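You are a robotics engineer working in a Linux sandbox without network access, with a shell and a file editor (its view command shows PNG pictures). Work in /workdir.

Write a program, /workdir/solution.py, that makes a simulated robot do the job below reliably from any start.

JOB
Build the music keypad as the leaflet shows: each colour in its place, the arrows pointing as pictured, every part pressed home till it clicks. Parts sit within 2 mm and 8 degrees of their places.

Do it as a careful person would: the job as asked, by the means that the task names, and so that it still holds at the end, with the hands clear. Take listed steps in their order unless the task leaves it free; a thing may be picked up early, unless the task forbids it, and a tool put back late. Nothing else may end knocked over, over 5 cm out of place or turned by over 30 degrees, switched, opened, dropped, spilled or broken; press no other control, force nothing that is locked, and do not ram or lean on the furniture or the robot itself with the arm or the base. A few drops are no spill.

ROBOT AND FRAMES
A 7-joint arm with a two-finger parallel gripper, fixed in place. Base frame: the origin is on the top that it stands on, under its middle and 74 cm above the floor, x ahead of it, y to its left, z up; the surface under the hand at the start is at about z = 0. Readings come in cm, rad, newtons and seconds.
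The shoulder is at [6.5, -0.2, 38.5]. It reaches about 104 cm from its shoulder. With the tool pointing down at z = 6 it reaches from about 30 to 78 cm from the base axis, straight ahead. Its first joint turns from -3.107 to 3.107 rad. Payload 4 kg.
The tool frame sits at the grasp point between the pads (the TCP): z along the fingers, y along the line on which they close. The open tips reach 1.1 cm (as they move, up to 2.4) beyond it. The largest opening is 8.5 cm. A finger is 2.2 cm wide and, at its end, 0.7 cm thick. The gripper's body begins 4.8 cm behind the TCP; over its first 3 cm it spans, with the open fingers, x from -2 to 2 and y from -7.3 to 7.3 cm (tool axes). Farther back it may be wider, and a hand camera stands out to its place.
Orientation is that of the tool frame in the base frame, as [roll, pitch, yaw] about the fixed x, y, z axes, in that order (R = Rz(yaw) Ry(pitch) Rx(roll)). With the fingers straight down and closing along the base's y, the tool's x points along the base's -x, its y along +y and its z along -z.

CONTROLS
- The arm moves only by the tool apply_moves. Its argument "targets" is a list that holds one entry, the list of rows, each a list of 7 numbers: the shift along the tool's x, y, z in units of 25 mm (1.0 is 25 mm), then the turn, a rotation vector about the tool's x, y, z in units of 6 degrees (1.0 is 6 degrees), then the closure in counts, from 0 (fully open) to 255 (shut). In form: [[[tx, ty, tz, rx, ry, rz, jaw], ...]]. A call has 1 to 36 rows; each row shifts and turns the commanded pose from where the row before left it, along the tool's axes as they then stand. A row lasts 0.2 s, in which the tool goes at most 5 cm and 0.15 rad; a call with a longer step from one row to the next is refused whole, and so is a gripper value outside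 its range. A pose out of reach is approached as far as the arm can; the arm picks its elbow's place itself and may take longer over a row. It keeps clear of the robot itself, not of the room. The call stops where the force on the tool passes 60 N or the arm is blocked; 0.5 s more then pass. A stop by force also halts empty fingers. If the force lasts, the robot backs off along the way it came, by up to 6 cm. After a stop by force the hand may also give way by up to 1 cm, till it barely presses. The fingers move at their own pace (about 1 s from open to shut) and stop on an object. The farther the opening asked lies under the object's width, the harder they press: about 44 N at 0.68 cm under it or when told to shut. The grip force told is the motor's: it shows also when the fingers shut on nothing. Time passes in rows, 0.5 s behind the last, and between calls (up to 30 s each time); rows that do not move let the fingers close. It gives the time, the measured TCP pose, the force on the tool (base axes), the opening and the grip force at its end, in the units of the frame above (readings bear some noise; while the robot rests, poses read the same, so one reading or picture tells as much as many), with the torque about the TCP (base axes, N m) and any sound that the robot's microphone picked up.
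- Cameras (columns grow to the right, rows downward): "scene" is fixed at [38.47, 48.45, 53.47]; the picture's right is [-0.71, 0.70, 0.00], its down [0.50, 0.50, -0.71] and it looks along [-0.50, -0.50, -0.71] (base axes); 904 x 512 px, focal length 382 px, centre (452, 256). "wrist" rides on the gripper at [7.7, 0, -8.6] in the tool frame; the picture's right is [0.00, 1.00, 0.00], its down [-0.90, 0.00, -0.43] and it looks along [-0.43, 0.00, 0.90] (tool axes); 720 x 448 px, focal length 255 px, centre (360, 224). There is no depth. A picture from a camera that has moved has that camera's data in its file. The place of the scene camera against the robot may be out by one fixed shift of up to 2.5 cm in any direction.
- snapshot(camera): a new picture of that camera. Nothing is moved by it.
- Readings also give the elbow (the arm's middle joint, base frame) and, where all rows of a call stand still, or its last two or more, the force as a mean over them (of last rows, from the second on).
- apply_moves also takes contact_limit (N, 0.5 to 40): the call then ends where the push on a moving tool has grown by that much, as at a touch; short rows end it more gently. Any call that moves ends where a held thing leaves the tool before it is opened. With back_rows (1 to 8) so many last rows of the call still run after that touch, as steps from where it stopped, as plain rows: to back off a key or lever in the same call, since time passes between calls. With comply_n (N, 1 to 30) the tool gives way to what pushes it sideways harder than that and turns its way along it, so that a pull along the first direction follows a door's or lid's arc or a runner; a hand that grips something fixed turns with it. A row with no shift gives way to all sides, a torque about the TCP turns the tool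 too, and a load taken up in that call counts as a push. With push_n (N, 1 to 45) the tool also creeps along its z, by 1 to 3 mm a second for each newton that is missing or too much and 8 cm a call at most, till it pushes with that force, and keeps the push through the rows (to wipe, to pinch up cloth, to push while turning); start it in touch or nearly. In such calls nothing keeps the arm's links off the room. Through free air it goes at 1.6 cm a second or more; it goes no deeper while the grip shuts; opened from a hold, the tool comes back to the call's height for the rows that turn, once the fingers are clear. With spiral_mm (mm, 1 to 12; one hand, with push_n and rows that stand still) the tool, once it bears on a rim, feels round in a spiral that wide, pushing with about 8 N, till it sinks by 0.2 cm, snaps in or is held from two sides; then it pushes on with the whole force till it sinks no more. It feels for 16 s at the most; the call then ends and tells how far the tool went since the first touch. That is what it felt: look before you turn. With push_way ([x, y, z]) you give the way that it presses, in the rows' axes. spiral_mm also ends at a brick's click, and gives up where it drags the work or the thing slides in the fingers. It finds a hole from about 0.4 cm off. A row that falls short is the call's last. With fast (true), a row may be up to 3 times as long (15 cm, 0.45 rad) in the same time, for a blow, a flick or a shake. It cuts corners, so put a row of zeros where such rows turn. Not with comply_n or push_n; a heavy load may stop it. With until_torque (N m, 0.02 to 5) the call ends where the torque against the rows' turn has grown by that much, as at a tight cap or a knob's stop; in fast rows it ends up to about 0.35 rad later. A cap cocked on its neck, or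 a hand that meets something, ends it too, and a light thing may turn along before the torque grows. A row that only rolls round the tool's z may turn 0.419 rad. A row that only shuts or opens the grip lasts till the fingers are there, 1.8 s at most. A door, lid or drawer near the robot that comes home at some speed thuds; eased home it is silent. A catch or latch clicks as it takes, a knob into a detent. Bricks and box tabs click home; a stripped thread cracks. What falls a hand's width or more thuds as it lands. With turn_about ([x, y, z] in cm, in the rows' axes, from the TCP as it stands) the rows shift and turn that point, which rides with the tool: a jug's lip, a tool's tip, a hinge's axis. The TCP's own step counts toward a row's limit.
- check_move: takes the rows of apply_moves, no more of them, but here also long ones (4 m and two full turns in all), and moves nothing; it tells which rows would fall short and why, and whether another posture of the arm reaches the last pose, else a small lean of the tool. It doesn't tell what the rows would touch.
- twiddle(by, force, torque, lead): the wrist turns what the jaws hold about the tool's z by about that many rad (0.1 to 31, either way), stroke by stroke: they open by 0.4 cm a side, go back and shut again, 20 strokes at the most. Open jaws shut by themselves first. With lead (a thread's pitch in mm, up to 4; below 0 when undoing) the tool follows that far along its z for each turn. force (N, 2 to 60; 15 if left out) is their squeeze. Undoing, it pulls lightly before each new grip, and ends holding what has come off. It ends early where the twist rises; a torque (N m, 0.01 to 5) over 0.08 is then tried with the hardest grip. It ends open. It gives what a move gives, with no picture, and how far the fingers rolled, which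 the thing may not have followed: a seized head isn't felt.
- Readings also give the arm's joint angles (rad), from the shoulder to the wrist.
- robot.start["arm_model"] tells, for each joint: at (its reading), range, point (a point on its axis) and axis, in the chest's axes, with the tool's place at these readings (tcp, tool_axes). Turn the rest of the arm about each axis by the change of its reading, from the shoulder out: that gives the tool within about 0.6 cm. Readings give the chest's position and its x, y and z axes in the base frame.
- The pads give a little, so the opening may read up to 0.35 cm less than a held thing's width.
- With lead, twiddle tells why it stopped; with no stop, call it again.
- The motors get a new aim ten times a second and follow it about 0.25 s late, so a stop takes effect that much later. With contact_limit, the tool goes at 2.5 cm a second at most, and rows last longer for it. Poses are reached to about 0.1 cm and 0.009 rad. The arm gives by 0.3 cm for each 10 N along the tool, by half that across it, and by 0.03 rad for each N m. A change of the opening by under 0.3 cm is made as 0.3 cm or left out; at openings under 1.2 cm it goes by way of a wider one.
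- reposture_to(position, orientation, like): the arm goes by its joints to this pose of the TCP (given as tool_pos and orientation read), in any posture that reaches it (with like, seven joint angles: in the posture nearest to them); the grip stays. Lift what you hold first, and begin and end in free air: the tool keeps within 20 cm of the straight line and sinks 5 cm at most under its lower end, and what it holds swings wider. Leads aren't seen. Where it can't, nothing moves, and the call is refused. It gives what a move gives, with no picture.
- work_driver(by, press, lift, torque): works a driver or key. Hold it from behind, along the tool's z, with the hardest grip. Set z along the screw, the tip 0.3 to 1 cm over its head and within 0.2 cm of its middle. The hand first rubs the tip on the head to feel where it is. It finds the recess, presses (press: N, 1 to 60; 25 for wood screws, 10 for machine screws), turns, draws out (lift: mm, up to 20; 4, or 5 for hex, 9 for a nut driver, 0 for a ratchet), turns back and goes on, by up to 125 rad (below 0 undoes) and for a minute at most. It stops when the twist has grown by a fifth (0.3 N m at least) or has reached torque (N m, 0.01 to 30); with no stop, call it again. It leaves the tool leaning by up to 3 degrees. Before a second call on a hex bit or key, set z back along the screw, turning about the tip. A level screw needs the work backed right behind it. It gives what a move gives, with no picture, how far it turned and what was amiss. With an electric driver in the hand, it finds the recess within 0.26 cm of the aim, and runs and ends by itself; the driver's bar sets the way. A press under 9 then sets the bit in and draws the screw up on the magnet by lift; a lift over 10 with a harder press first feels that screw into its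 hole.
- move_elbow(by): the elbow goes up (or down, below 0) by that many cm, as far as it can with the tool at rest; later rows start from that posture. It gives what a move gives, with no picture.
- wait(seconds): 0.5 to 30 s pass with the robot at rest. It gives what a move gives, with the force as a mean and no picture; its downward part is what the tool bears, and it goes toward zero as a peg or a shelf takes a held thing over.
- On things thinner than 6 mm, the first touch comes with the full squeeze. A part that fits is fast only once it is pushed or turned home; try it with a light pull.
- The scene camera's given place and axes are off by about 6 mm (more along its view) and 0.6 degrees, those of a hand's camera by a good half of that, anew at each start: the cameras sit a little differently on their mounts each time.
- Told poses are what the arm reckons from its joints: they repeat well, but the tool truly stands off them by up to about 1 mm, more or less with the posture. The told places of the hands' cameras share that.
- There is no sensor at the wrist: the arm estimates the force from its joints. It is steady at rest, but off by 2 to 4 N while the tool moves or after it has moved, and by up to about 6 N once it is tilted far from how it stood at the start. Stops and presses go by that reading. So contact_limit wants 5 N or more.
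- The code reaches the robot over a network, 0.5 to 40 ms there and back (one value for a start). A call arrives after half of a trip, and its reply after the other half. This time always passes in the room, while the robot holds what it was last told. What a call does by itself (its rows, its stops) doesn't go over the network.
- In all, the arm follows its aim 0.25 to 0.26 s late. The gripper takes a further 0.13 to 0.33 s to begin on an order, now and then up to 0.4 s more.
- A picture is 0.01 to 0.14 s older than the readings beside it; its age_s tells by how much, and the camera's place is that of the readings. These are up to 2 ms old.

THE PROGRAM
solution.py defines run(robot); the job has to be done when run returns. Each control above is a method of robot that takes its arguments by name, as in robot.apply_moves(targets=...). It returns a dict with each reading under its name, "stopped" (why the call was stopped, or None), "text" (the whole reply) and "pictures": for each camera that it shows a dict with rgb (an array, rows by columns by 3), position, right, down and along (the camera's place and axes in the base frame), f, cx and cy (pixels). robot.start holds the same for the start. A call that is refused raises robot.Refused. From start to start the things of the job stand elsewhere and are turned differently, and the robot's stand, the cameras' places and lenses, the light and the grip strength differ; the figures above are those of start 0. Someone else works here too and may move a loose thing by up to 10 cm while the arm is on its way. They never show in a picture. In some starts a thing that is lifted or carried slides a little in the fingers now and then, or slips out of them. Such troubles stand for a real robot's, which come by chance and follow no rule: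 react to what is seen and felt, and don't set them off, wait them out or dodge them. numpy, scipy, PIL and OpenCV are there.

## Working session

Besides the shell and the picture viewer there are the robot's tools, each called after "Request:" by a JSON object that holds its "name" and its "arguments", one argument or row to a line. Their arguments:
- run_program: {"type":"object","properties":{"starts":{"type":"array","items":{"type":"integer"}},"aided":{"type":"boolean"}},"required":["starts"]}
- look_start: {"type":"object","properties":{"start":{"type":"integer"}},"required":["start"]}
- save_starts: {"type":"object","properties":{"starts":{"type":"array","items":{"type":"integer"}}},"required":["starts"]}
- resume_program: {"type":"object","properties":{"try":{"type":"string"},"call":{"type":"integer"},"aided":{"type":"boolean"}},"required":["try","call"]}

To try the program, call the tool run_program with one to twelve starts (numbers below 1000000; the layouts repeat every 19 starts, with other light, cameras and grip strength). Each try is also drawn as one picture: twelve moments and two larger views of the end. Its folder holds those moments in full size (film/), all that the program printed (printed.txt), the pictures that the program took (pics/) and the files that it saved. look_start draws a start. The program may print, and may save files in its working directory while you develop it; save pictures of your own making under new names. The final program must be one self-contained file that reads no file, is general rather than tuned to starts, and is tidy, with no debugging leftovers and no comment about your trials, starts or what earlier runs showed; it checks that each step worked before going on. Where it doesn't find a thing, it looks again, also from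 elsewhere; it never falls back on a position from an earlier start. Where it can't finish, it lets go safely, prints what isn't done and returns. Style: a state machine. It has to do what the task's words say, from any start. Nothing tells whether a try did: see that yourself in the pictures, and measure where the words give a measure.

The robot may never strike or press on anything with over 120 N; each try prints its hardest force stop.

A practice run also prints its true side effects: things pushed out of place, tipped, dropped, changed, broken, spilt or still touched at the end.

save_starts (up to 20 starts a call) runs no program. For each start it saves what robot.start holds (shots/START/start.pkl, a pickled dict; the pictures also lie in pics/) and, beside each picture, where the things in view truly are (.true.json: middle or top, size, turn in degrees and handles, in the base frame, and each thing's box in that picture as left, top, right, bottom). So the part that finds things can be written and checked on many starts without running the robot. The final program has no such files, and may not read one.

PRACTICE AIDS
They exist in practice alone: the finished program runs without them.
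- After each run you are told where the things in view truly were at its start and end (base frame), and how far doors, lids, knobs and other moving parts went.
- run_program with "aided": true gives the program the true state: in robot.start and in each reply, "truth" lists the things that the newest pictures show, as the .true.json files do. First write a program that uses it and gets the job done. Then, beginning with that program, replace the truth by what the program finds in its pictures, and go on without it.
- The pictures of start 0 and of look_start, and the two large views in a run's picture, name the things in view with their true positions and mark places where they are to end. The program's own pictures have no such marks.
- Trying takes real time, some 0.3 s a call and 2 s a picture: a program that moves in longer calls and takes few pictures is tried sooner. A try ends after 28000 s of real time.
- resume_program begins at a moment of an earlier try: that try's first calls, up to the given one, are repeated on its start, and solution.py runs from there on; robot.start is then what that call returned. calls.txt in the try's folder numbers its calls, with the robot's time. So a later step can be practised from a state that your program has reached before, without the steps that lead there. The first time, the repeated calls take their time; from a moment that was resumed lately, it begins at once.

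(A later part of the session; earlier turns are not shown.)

View /workdir/v/m_scene_0.png

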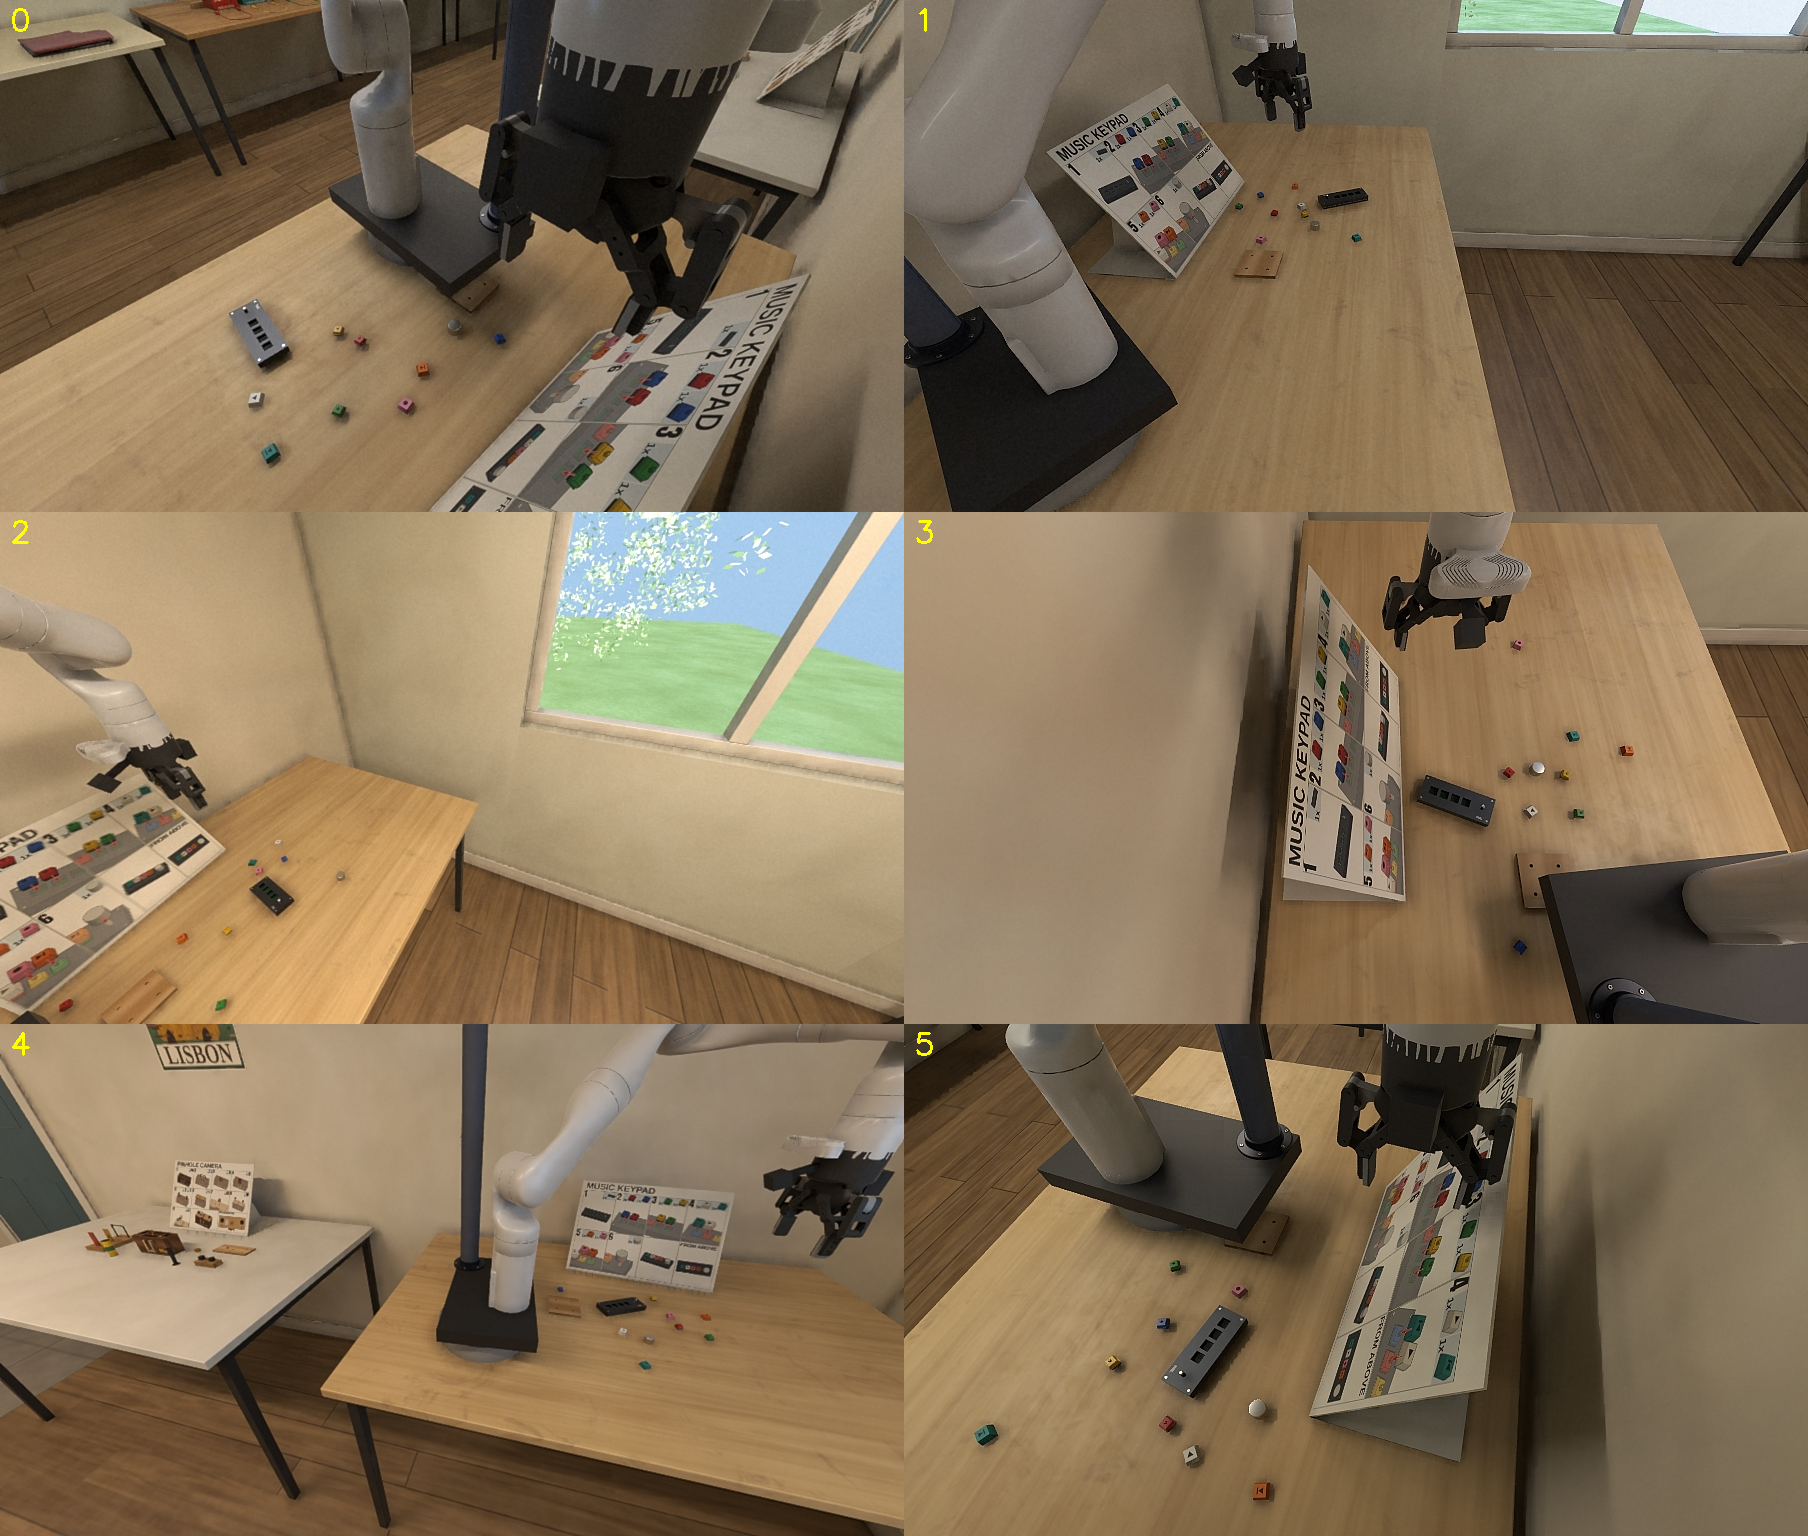

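View /workdir/v/m_scene_1.png

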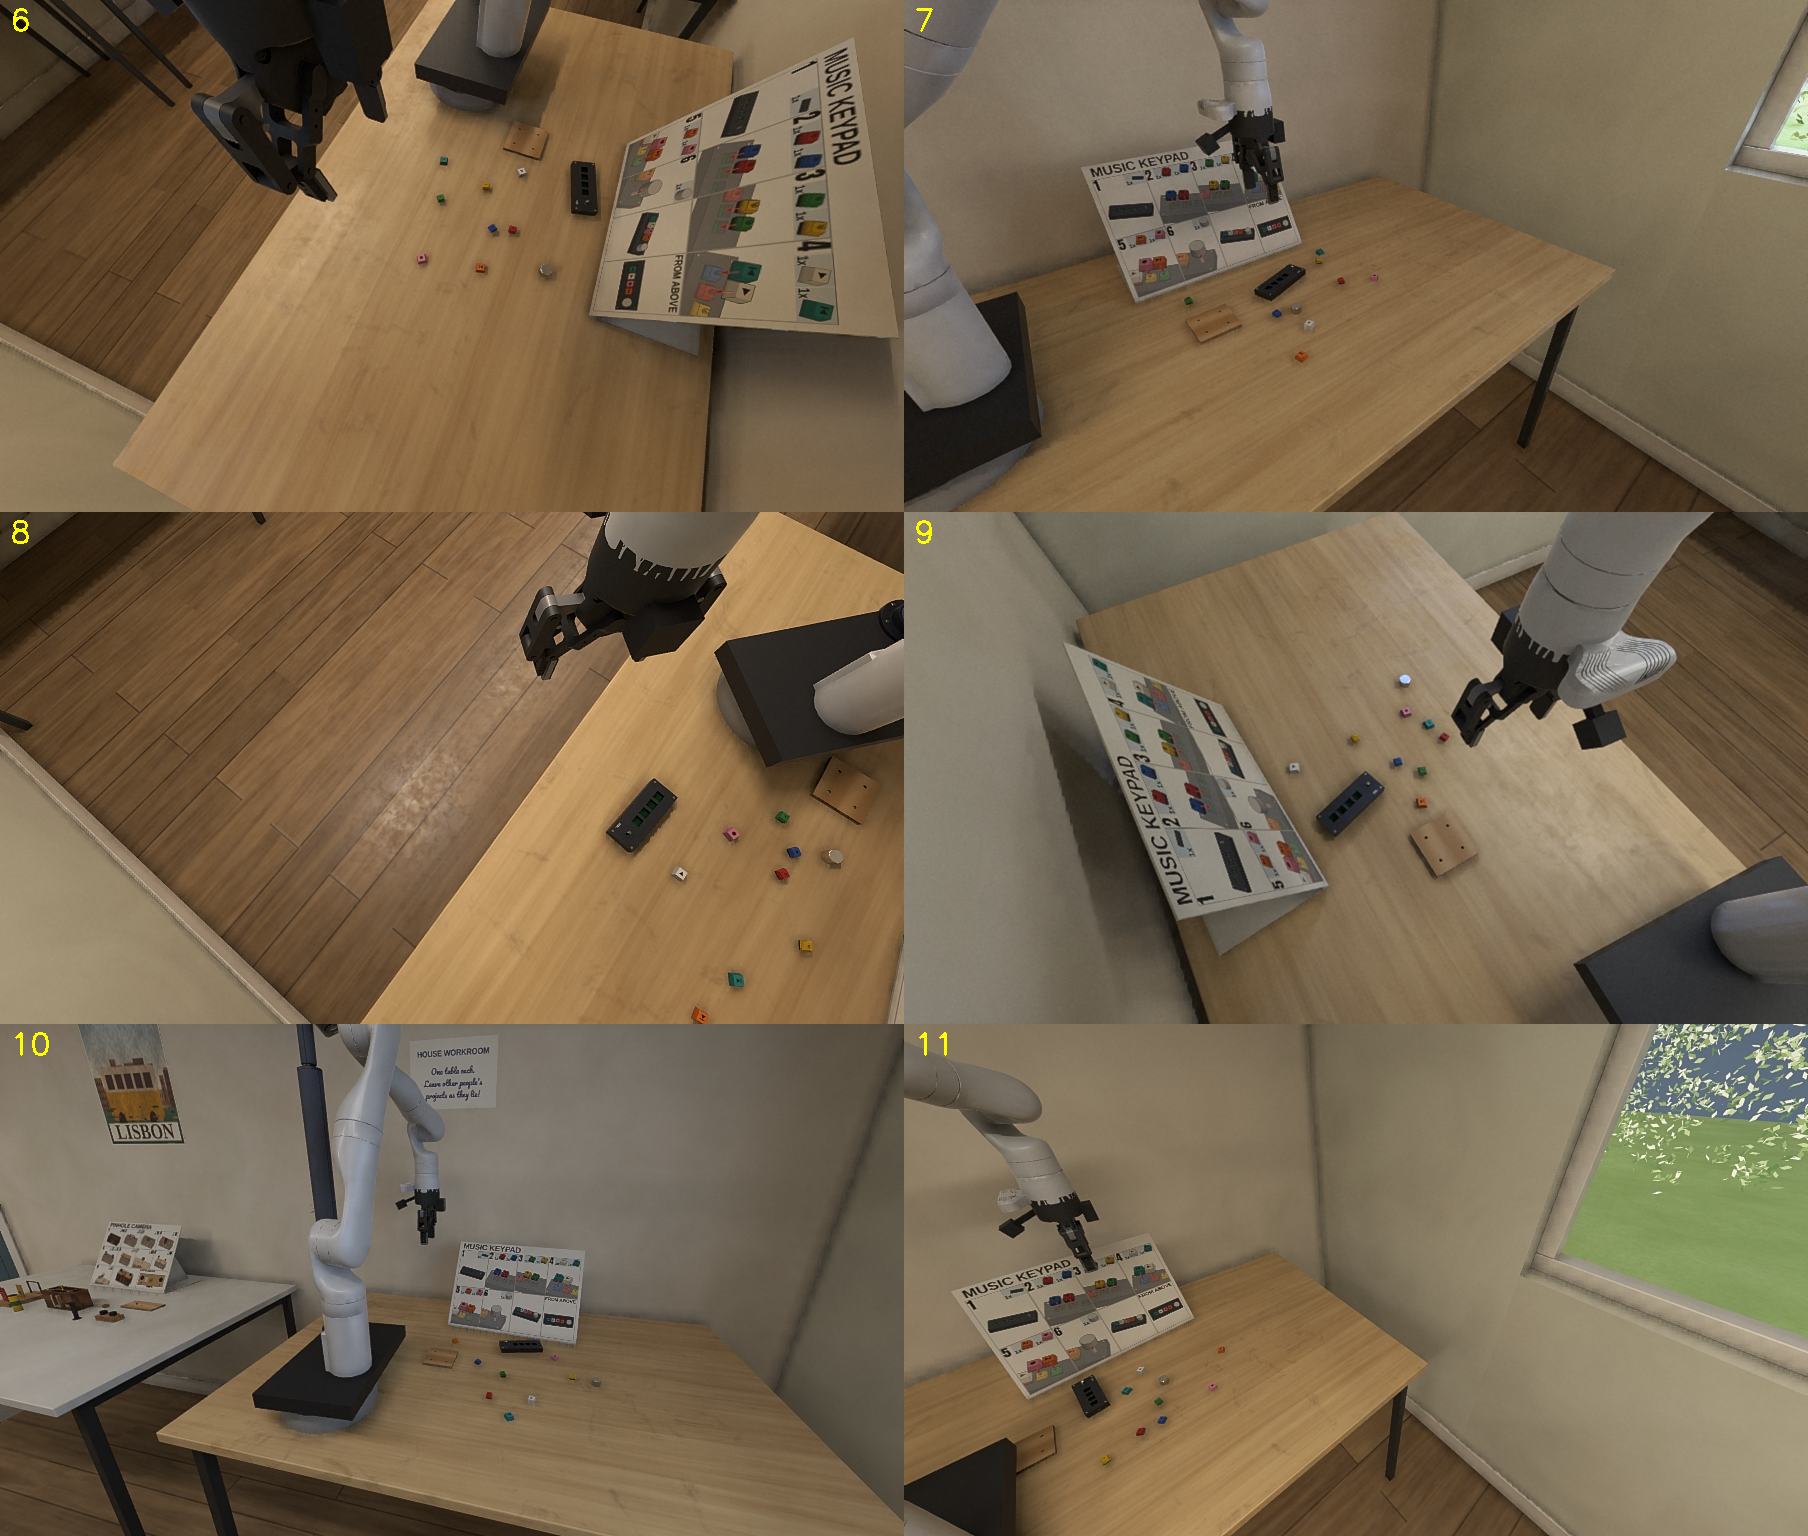

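View /workdir/v/m_scene_2.png

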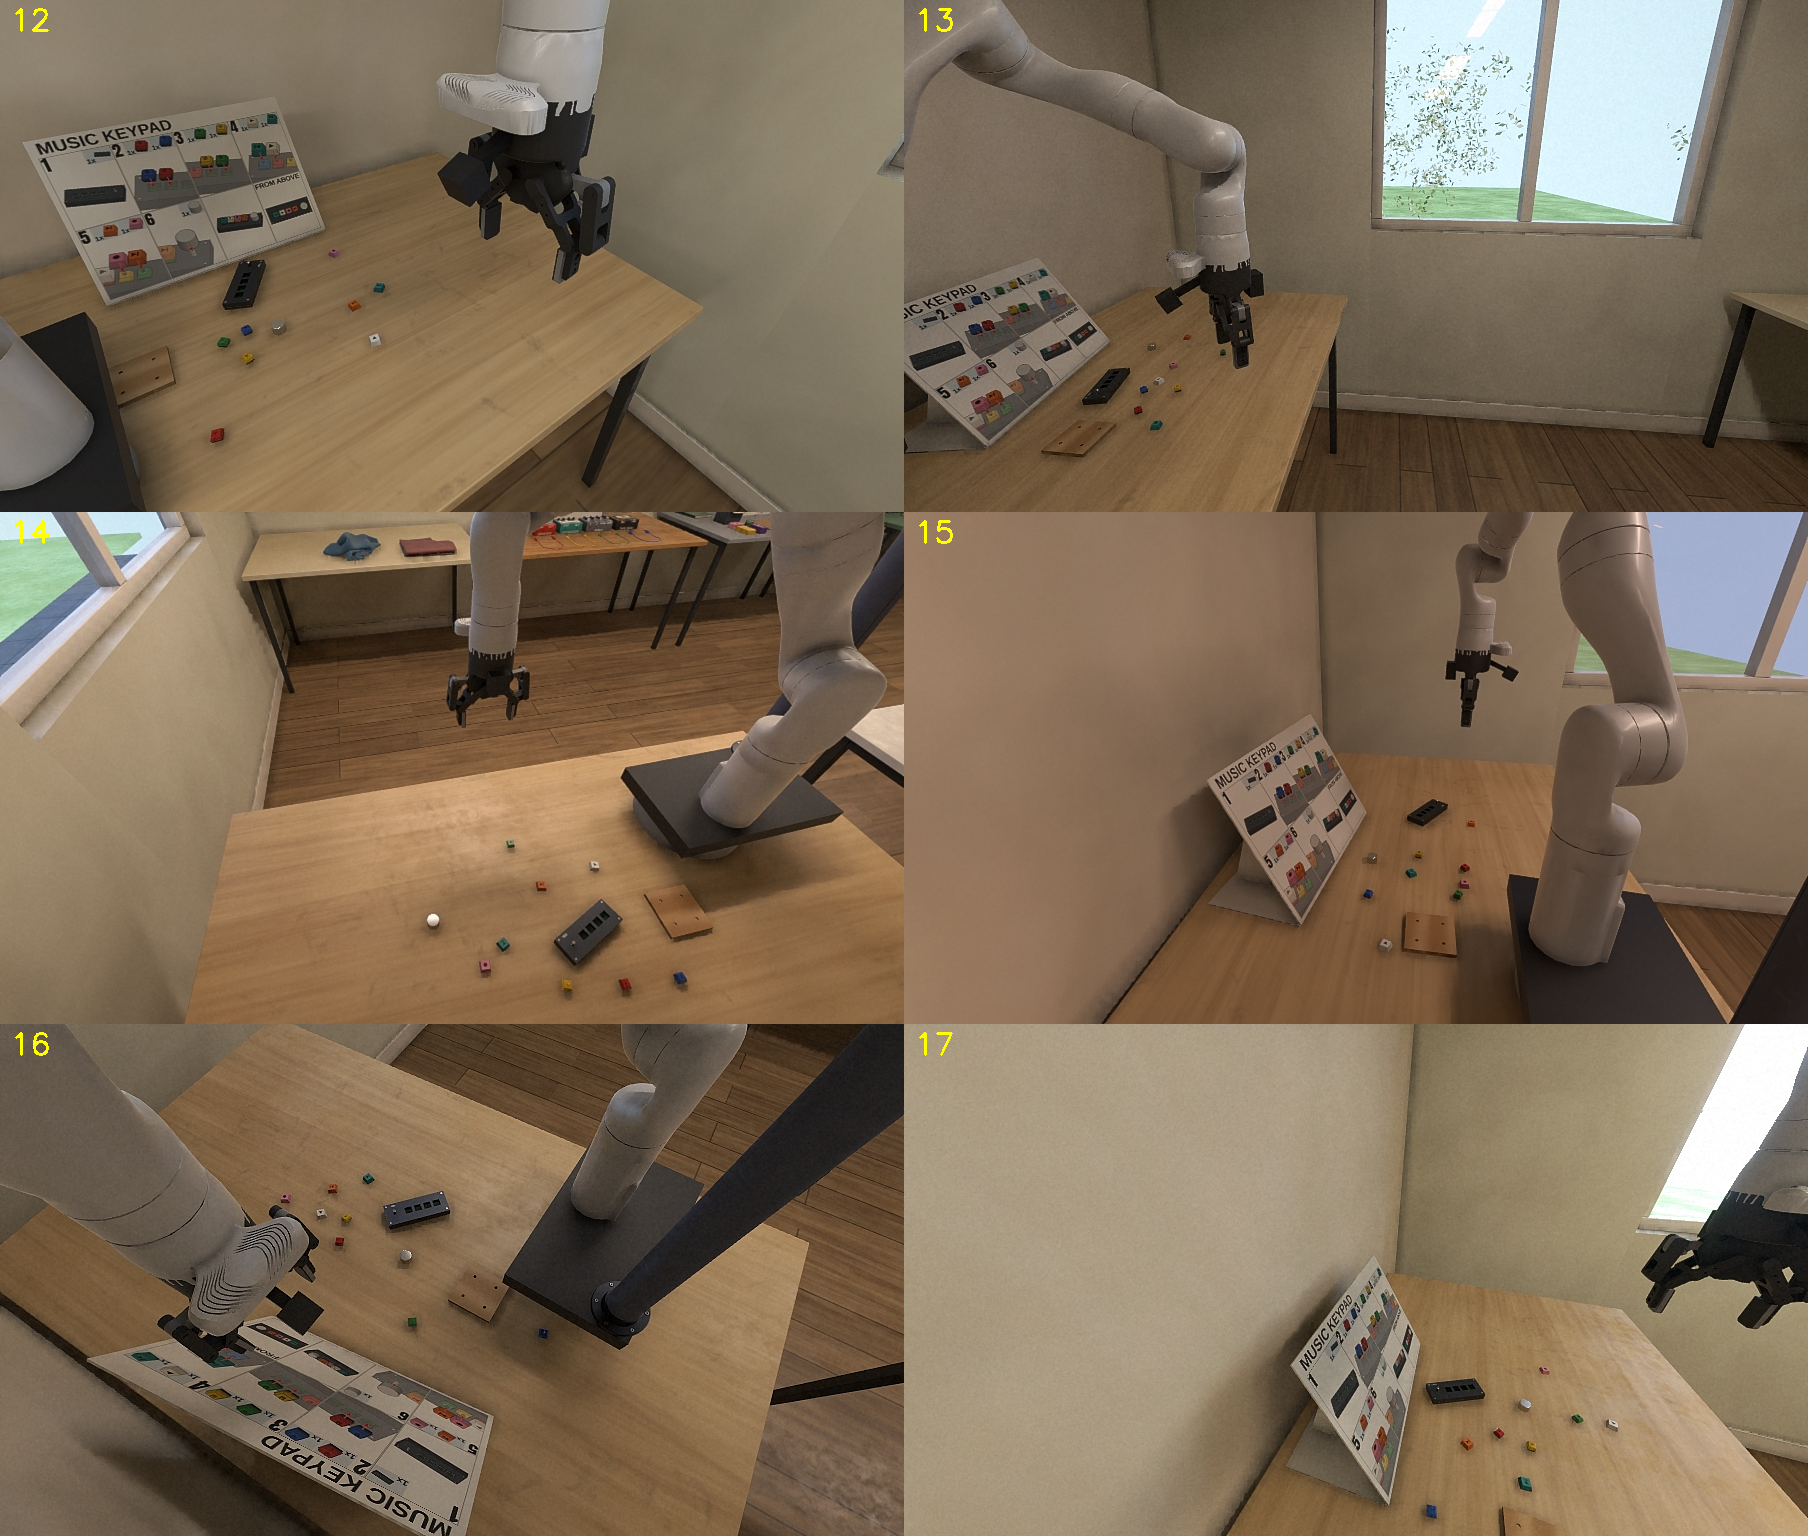

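```bash
cd /workdir; cat > lib0.py <<'E'
import numpy as np, cv2, pickle, time
from scipy.spatial.transform import Rotation as Rot
def Rof(r): return Rot.from_euler('xyz', r['orientation']).as_matrix()
def down(yaw):
    # tool x along heading yaw
    c,s=np.cos(yaw),np.sin(yaw)
    return np.array([[c,s,0],[s,-c,0],[0,0,-1.]])
class Arm:
    def __init__(s,robot):
        s.r=robot; s.last=robot.start; s.jaw=0; s.n=0
        s.p=np.array(s.last['tool_pos'],float); s.R=Rof(s.last)
        s.truth={}
        s.upd(s.last)
    def upd(s,r):
        s.last=r
        for t in (r.get('truth') or []):
            if isinstance(t,dict): s.truth[t['name']]=t
    def sync(s):
        s.p=np.array(s.last['tool_pos'],float); s.R=Rof(s.last)
    def rows(s,p,R,step=4.0,rs=0.14,jaw=None,p0=None,R0=None):
        p0=s.p if p0 is None else p0; R0=s.R if R0 is None else R0
        jaw=s.jaw if jaw is None else jaw
        p=np.array(p,float)
        rv=Rot.from_matrix(R0.T@R).as_rotvec()
        n=int(max(1,np.ceil(np.linalg.norm(p-p0)/step),np.ceil(np.linalg.norm(rv)/rs)))
        out=[];Rc=R0
        for i in range(n):
            out.append(list(Rc.T@(p-p0)/n/2.5)+list(rv/n/np.radians(6))+[jaw])
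            Rc=Rc@Rot.from_rotvec(rv/n).as_matrix()
        return [[float(x) for x in r] for r in out]
    def go(s,p,R=None,jaw=None,step=4.0,hold=0,**kw):
        s.sync()
        R=s.R if R is None else R
        if jaw is not None: s.jaw=jaw
        rows=s.rows(p,R,step)+[[0,0,0,0,0,0,s.jaw]]*hold
        for i in range(0,len(rows),36):
            r=s.r.apply_moves(targets=[rows[i:i+36]],**kw); s.upd(r)
        s.sync()
        return r
    def snap(s,name,cam='wrist'):
        r=s.r.snapshot(camera=cam); s.upd(r)
        pic=r['pictures'][cam]
        d={k:v for k,v in r.items()}
        d['tool']=(s.p.copy(),s.R.copy())
        pickle.dump(d,open(name+'.pkl','wb'))
        cv2.imwrite(name+'.png',pic['rgb'][:,:,::-1])
        return pic
CAMP=np.array([7.7,0,-8.6]); CAMR=np.array([[0,1,0],[-0.9029,0,-0.4298],[-0.4298,0,0.9029]]).T
def tool_for_cam(pos,along,right):
    along=np.array(along,float);along/=np.linalg.norm(along)
    right=np.array(right,float);right-=along*(right@along);right/=np.linalg.norm(right)
    Rc=np.array([right,np.cross(along,right),along]).T
    R=Rc@CAMR.T
    R=Rot.from_matrix(R).as_matrix()
    return np.array(pos)-R@CAMP,R
E
cat > t1.py <<'E'
def run(robot):
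    a=Arm(robot)
    print(robot.start.keys()); print(robot.start.get('truth'))
    r=a.go([52,0,28],down(-np.pi/2))
    print(r.keys(), r['text'], list(r.get('pictures',{}).keys()))
    # leaflet
    L=np.array([50.2,29.4,13.3])
    n=np.array([0,-np.cos(np.radians(27)),np.sin(np.radians(27))])
    up=np.array([0,np.sin(np.radians(27)),np.cos(np.radians(27))])
    p,R=tool_for_cam(L+n*26+up*4,-n-0.45*up,[1,0,0])
    r=a.go(p,R); print(p,r['text'])
    a.snap('leaf0')
    for k,(dx,du) in enumerate([(-10,8),(10,8),(10,0),(-10,0)]):
        p,R=tool_for_cam(L+n*19+up*(du+3)+[dx,0,0],-n-0.45*up,[1,0,0])
        r=a.go(p,R); print(p,r['text'])
        a.snap('leaf%d'%(k+1))
    a.go([52,0,22],down(-np.pi/2))
    C=np.array([57.3,6.4,0])
    a.go(C+[0,0,8],down(np.radians(21-90)))
    a.snap('case0')
    a.go(C+[0,0,4.5],down(np.radians(21-90)))
    a.snap('case1')
    a.go(C+[0,0,8],down(np.radians(21-90)))
    for nm,c,y in[('blue',[51,-3.1],99),('knob',[55.1,-4.1],90),('white',[54.5,-9.8],118),('orange',[48.8,-16.1],105)]:
        a.go([c[0],c[1],8],down(np.radians(y+180)))
        a.go([c[0],c[1],4],down(np.radians(y+180)))
        a.snap(nm)
        a.go([c[0],c[1],8],down(np.radians(y+180)))
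    print(a.last['text'])
E
cat lib0.py t1.py > solution.py
```

```text
(no output)
```

Request:
{"name": "run_program", "arguments": {
  "starts": [7],
  "aided": true
}}

```text
start 7: the program crashed; ended at 7 s after 3 calls; force stops 0; side effects: none; picture: runs/003_start7/film.png
truly, at the start (base frame, cm): keypad case middle [57.3, 6.4, 1.4], turned 21.0 degrees; blue key switch middle [51.0, -3.1, 0.9], turned 99.0 degrees; teal key cap middle [72.3, 12.6, 0.5], turned -179.0 degrees; red key switch middle [68.4, -1.9, 0.9], turned 67.0 degrees; white key cap middle [54.5, -9.8, 0.5], turned -62.0 degrees; yellow key switch middle [69.2, 8.6, 0.9], turned -107.0 degrees; pink key cap middle [75.6, -5.2, 0.5], turned 46.0 degrees; green key switch middle [38.3, 12.6, 0.9], turned 83.0 degrees; orange key cap middle [48.8, -16.1, 0.5], turned -75.0 degrees; volume knob middle [55.1, -4.1, 0.8], turned -68.0 degrees; switch holder middle [39.9, 2.7, 0.4], turned 0.0 degrees; keypad leaflet middle [50.2, 29.4, 13.3], turned 0.0 degrees
truly, at the end (base frame, cm): keypad case middle [57.3, 6.4, 1.4], turned 21.0 degrees; blue key switch middle [51.0, -3.1, 0.9], turned 99.0 degrees; teal key cap middle [72.3, 12.6, 0.5], turned -179.0 degrees; red key switch middle [68.4, -1.9, 0.9], turned 67.0 degrees; white key cap middle [54.5, -9.8, 0.5], turned -62.0 degrees; yellow key switch middle [69.2, 8.6, 0.9], turned -107.0 degrees; pink key cap middle [75.6, -5.2, 0.5], turned 46.0 degrees; orange key cap middle [48.8, -16.1, 0.5], turned -75.0 degrees; volume knob middle [55.1, -4.1, 0.8], turned -68.0 degrees; keypad leaflet middle [50.2, 29.4, 13.3], turned 0.0 degrees; switch holder middle [39.9, 2.7, 0.4], turned 0.0 degrees
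tre': [38.3, 12.6, 0.9], 'size': [1.6, 1.6, 1.8], 'yaw': 83.0, 'tilt': 0, 'foot_top_z': [0.0, 1.8]}, {'name': 'orange key cap', 'centre': [48.8, -16.1, 0.5], 'size': [1.8, 1.8, 1.0], 'yaw': -75.0, 'tilt': 0, 'foot_top_z': [0.0, 1.1]}, {'name': 'volume knob', 'centre': [55.1, -4.1, 0.8], 'size': [2.2, 2.2, 1.6], 'yaw': -68.0, 'tilt': 0, 'foot_top_z': [0.0, 1.6]}, {'name': 'switch holder', 'centre': [39.9, 2.7, 0.4], 'size': [8.4, 8.4, 0.8], 'yaw': 0.0, 'tilt': 0, 'foot_top_z': [0.0, 0.8]}, {'name': 'keypad leaflet', 'centre': [50.2, 29.4, 13.3], 'size': [42.0, 19.3, 26.5], 'yaw': 0.0, 'tilt': 0, 'foot_top_z': [0.0, 26.5]}]
dict_keys(['stopped', 'text', 't', 'tool_pos', 'orientation', 'contact_force', 'wrist_torque', 'grip_width', 'grip_force', 'joint angles', 'elbow', 'out of reach, approached as far as the arm can', "joints allow a turn about the tool's z of", 'chest position', 'chest axes', 'truth', 'pictures']) t: 2.6
tool_pos: [52.38, 0.89, 27.19]
orientation: [3.142, -0.002, -2.106]
contact_force: [1.0, -0.5, 0.2]
wrist_torque: [-0.04, 0.09, 0.1]
grip_width: 8.51
grip_force: 0.2
joint angles: [-0.572, 1.475, -2.059, 1.628, 1.431, 2.051, 3.061]
elbow: [40.29, -23.89, 43.1]
out of reach, approached as far as the arm can: row 9 (row 9: joint 6, 7 at its end (1 is at the shoulder); short by 0.3 cm and 0.122 rad)
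joints allow a turn about the tool's z of: [6.283, 0.0]
chest position: [0.0, -0.02, 38.48]
chest axes: [[1.0, 0.0, 0.0], [0.0, 1.0, 0.0], [0.0, 0.0, 1.0]] []
[50.2        12.44641808 17.99446272] t: 7.1
tool_pos: [50.21, 12.5, 18.01]
orientation: [3.136, -1.12, 1.573]
contact_force: [2.0, -1.4, 0.0]
wrist_torque: [-0.02, 0.14, 0.58]
grip_width: 8.51
grip_force: 0.1
joint angles: [-1.026, 1.721, -1.478, 1.745, 0.698, 0.888, 1.269]
elbow: [26.6, -36.29, 32.8]
joints allow a turn about the tool's z of: [5.76, -2.094]
chest position: [0.0, -0.02, 38.48]
chest axes: [[1.0, 0.0, 0.0], [0.0, 1.0, 0.0], [0.0, 0.0, 1.0]]
Traceback (most recent call last):
  File "solution.py", line 70, in run
    r=a.go(p,R); print(p,r['text'])
  File "solution.py", line 32, in go
    s.sync()
    ~~~~~~^^
  File "solution.py", line 19, in sync
    s.p=np.array(s.last['tool_pos'],float); s.R=Rof(s.last)
                 ~~~~~~^^^^^^^^^^^^
KeyError: 'tool_pos'
```

```bash
cd /workdir; python3 - <<'E'
s=open('lib0.py').read()
s=s.replace("""        s.last=r
""","""        if 'tool_pos' in r: s.last=r
""")
s+='''
class Kin:
    def __init__(s,start):
        m=start['arm_model']
        C=np.array(start['chest axes']).T; c=np.array(start['chest position'])
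        s.at=np.array(m['at']); s.rng=np.array(m['range'])
        s.pt=np.array(m['point'])@C.T+c; s.ax=np.array(m['axis'])@C.T
        s.ax/=np.linalg.norm(s.ax,axis=1)[:,None]
        s.tcp=C@np.array(m['tcp'])+c; s.R0=C@np.array(m['tool_axes']).T
    def fk(s,q):
        R=np.eye(3);t=np.zeros(3);P=[];A=[]
        for i in range(7):
            P.append(R@s.pt[i]+t);A.append(R@s.ax[i])
            Ri=Rot.from_rotvec(s.ax[i]*(q[i]-s.at[i])).as_matrix()
            t=R@(s.pt[i]-Ri@s.pt[i])+t;R=R@Ri
        return R@s.tcp+t,R@s.R0,np.array(P),np.array(A)
    def ik(s,p,R,q0=None):
        th=np.arctan2(p[1],p[0]-6)
        hd=np.arctan2(R[1,0],R[0,0])
        ref=np.array([th,0.6,0,1.6,0,1.0,(hd-th+np.pi)%(2*np.pi)-np.pi])
        q=ref.copy() if q0 is None else np.array(q0)
        for it in range(60):
            pp,RR,P,A=s.fk(q)
            e=np.r_[(p-pp)/30,Rot.from_matrix(R@RR.T).as_rotvec()]
            J=np.vstack([np.cross(A,pp-P).T/30,A.T])
            Jp=J.T@np.linalg.inv(J@J.T+1e-4*np.eye(6))
            z=np.zeros(7);z[2]=-q[2]*0.5;z[4]=-q[4]*0.2
            dq=Jp@e+(np.eye(7)-Jp@J)@z*(it<50)
            q=np.clip(q+dq*min(1,0.4/max(1e-9,abs(dq).max())),s.rng[:,0],s.rng[:,1])
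        return q,np.linalg.norm(e)
def repost(a,p,R):
    q,e=Kin(a.r.start).ik(np.array(p,float),R)
    print('ik',q.round(2),e)
    r=a.r.reposture_to(position=[float(x) for x in p],orientation=[float(x) for x in Rot.from_matrix(R).as_euler('xyz')],like=[float(x) for x in q])
    a.upd(r);a.sync();return r
'''
open('lib0.py','w').write(s)
t=open('t1.py').read()
t=t.replace("print(robot.start.keys()); print(robot.start.get('truth'))","")
t=t.replace("r=a.go([52,0,28],down(-np.pi/2))","r=repost(a,[52,0,28],down(-np.pi/2))")
t=t.replace("a.go([52,0,22],down(-np.pi/2))","a.go([52,0,22],down(-np.pi/2));repost(a,[52,0,22],down(-np.pi/2))")
open('t1.py','w').write(t)
E
cat lib0.py t1.py > solution.py
```

```text
(no output)
```

Request:
{"name": "run_program", "arguments": {
  "starts": [7],
  "aided": true
}}

```text
start 7: the program ran to its end; ended at 49 s after 34 calls; force stops 0; side effects: none; picture: runs/004_start7/film.png
truly, at the start (base frame, cm): keypad case middle [57.3, 6.4, 1.4], turned 21.0 degrees; blue key switch middle [51.0, -3.1, 0.9], turned 99.0 degrees; teal key cap middle [72.3, 12.6, 0.5], turned -179.0 degrees; red key switch middle [68.4, -1.9, 0.9], turned 67.0 degrees; white key cap middle [54.5, -9.8, 0.5], turned -62.0 degrees; yellow key switch middle [69.2, 8.6, 0.9], turned -107.0 degrees; pink key cap middle [75.6, -5.2, 0.5], turned 46.0 degrees; green key switch middle [38.3, 12.6, 0.9], turned 83.0 degrees; orange key cap middle [48.8, -16.1, 0.5], turned -75.0 degrees; volume knob middle [55.1, -4.1, 0.8], turned -68.0 degrees; switch holder middle [39.9, 2.7, 0.4], turned 0.0 degrees; keypad leaflet middle [50.2, 29.4, 13.3], turned 0.0 degrees
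truly, at the end (base frame, cm): keypad case middle [57.3, 6.4, 1.4], turned 21.0 degrees; blue key switch middle [51.0, -3.1, 0.9], turned 99.0 degrees; red key switch middle [68.4, -1.9, 0.9], turned 67.0 degrees; white key cap middle [54.5, -9.8, 0.5], turned -62.0 degrees; pink key cap middle [75.6, -5.2, 0.5], turned 46.0 degrees; green key switch middle [38.3, 12.6, 0.9], turned 83.0 degrees; orange key cap middle [48.8, -16.1, 0.5], turned -75.0 degrees; volume knob middle [55.1, -4.1, 0.8], turned -68.0 degrees; switch holder middle [39.9, 2.7, 0.4], turned 0.0 degrees; keypad leaflet middle [50.2, 29.4, 13.3], turned 0.0 degrees
t the tool's z of: [5.76, -2.094]
chest position: [0.0, -0.02, 38.48]
chest axes: [[1.0, 0.0, 0.0], [0.0, 1.0, 0.0], [0.0, 0.0, 1.0]]
[40.2        21.86139725 21.05357489] t: 18.8
tool_pos: [40.17, 21.86, 21.11]
orientation: [-3.135, -1.117, 1.564]
contact_force: [1.4, -1.0, -1.1]
wrist_torque: [0.15, 0.05, 0.6]
grip_width: 8.51
grip_force: 0.0
joint angles: [-0.97, 1.662, -1.459, 2.164, 1.031, 0.545, 0.766]
elbow: [28.81, -35.3, 35.31]
joints allow a turn about the tool's z of: [5.934, -2.618]
chest position: [0.0, -0.02, 38.48]
chest axes: [[1.0, 0.0, 0.0], [0.0, 1.0, 0.0], [0.0, 0.0, 1.0]]
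[60.2        21.86139725 21.05357489] t: 20.5
tool_pos: [60.36, 21.92, 21.04]
orientation: [-3.129, -1.122, 1.562]
contact_force: [2.0, -0.8, -1.4]
wrist_torque: [0.01, 0.08, 0.58]
grip_width: 8.51
grip_force: 0.0
joint angles: [-0.681, 1.759, -1.679, 1.445, 0.829, 0.965, 1.103]
elbow: [37.41, -27.1, 31.2]
joints allow a turn about the tool's z of: [5.411, -2.094]
chest position: [0.0, -0.02, 38.48]
chest axes: [[1.0, 0.0, 0.0], [0.0, 1.0, 0.0], [0.0, 0.0, 1.0]]
[60.2        18.22947325 13.9255227 ] t: 21.6
tool_pos: [60.16, 18.1, 13.95]
orientation: [3.131, -1.127, 1.58]
contact_force: [0.4, -0.1, 0.6]
wrist_torque: [-0.34, -0.09, 0.46]
grip_width: 8.51
grip_force: 0.1
joint angles: [-0.75, 1.874, -1.628, 1.396, 0.843, 1.002, 1.265]
elbow: [34.7, -28.41, 26.5]
joints allow a turn about the tool's z of: [5.585, -1.92]
chest position: [0.0, -0.02, 38.48]
chest axes: [[1.0, 0.0, 0.0], [0.0, 1.0, 0.0], [0.0, 0.0, 1.0]]
[40.2        18.22947325 13.9255227 ] t: 23.9
tool_pos: [40.29, 18.38, 13.94]
orientation: [-3.138, -1.117, 1.565]
contact_force: [1.4, -2.2, 0.0]
wrist_torque: [-0.01, 0.04, 0.59]
grip_width: 8.51
grip_force: 0.0
joint angles: [-1.086, 1.854, -1.386, 2.091, 1.086, 0.677, 0.949]
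elbow: [23.99, -36.4, 27.3]
joints allow a turn about the tool's z of: [6.109, -2.269]
chest position: [0.0, -0.02, 38.48]
chest axes: [[1.0, 0.0, 0.0], [0.0, 1.0, 0.0], [0.0, 0.0, 1.0]]
ik [-0.    0.57  0.    1.74  0.    0.84 -1.57] 1.761597447946191e-15
t: 49.3
tool_pos: [48.83, -16.12, 8.09]
orientation: [-3.141, -0.004, -1.313]
contact_force: [0.7, -0.3, -0.9]
wrist_torque: [0.01, -0.03, -0.03]
grip_width: 8.51
grip_force: 0.1
joint angles: [-0.407, 0.834, -0.07, 1.826, 0.117, 0.483, -1.054]
elbow: [34.41, -12.79, 66.81]
joints allow a turn about the tool's z of: [3.142, -5.061]
chest position: [0.0, -0.02, 38.48]
chest axes: [[1.0, 0.0, 0.0], [0.0, 1.0, 0.0], [0.0, 0.0, 1.0]]
```

View /workdir/v/a.png

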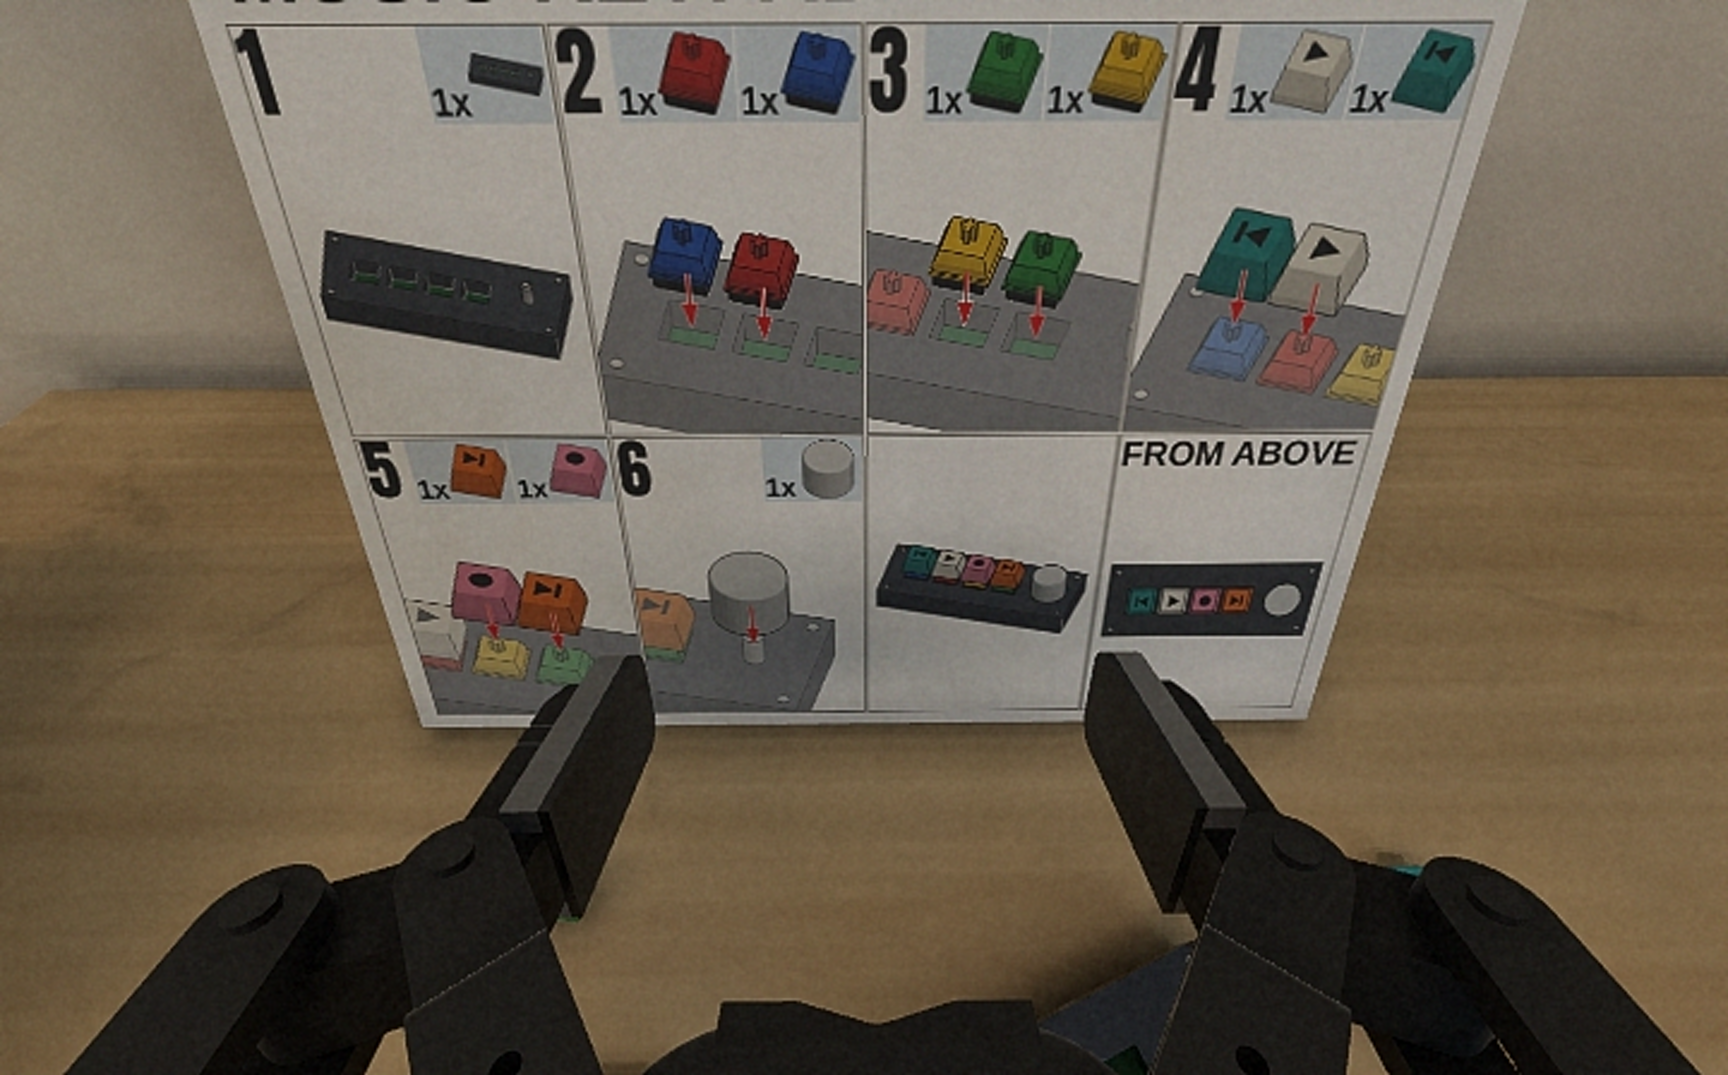

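View /workdir/v/b.png

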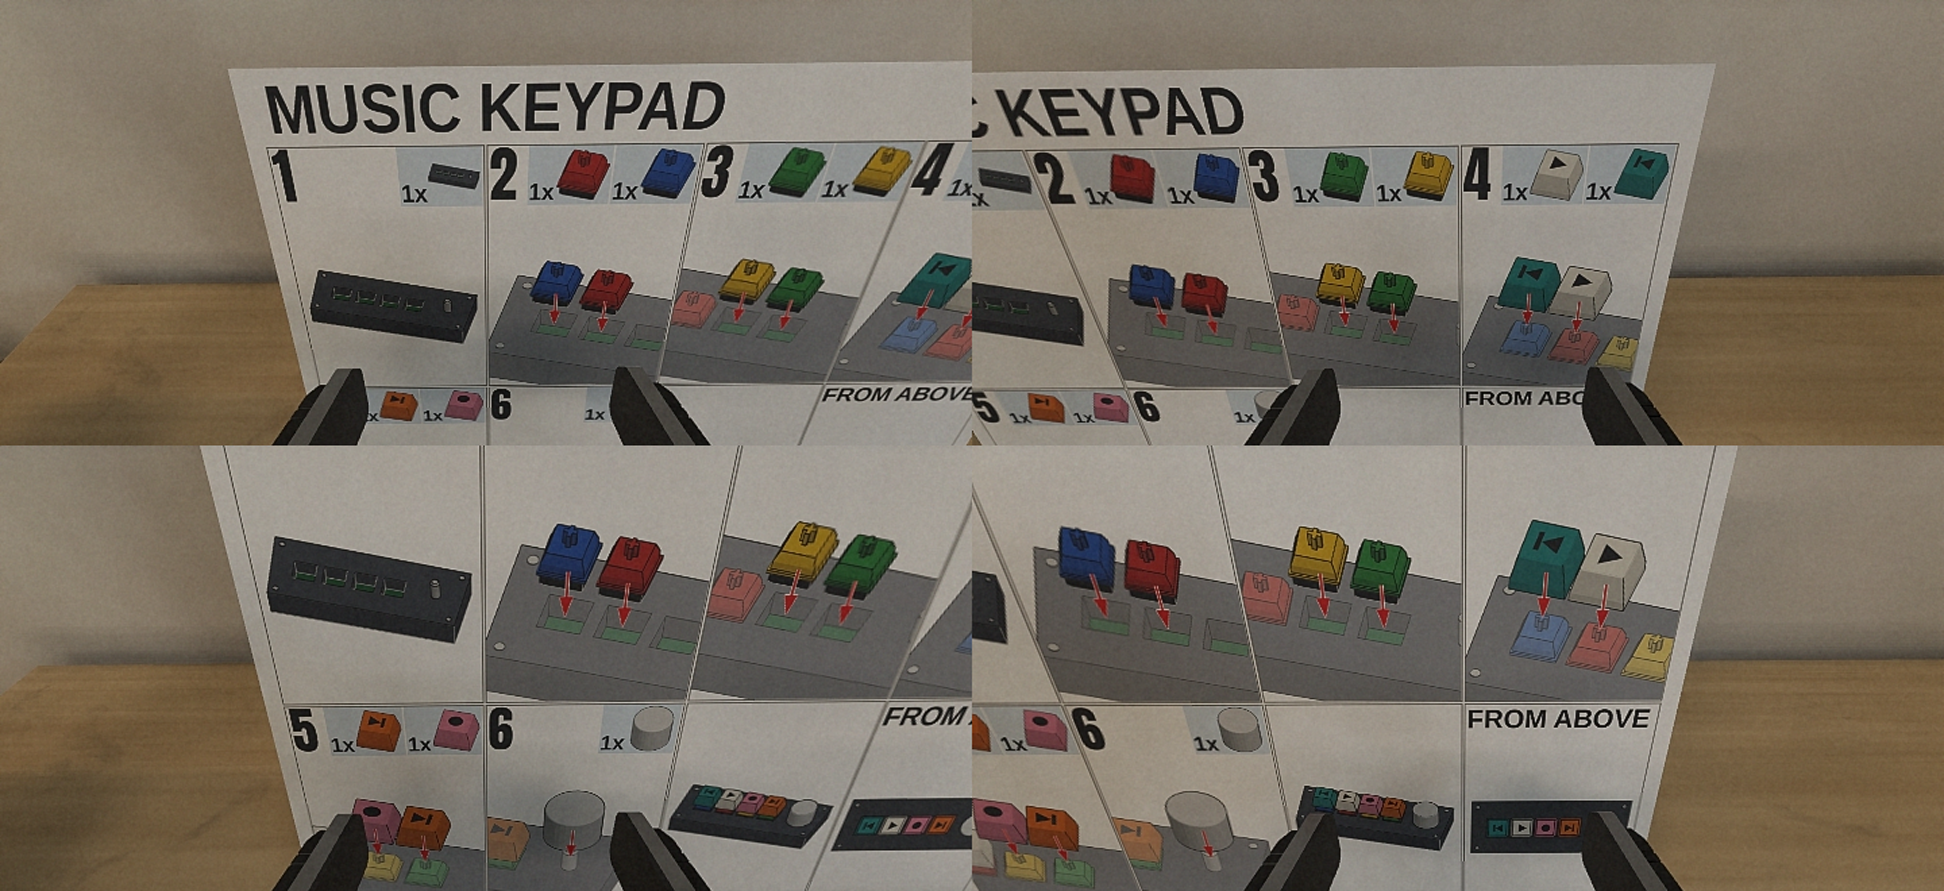

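```bash
cd /workdir/runs/004_start7; python3 -c "
import cv2,numpy as np
r=lambda n:cv2.imread(n+'.png')
z=lambda im,f:cv2.resize(im,None,fx=f,fy=f,interpolation=cv2.INTER_CUBIC)
g=lambda im:(255*(im/255.)**0.7).astype('uint8')
cv2.imwrite('../../v/a.png',g(np.vstack([z(r('case1')[170:370,160:560],4),z(r('case0')[130:330,160:560],4)])))
cv2.imwrite('../../v/b.png',g(np.hstack([z(r(n)[200:300,320:400],6) for n in('blue','knob','white','orange')])))
"
```

```text
(no output)
```

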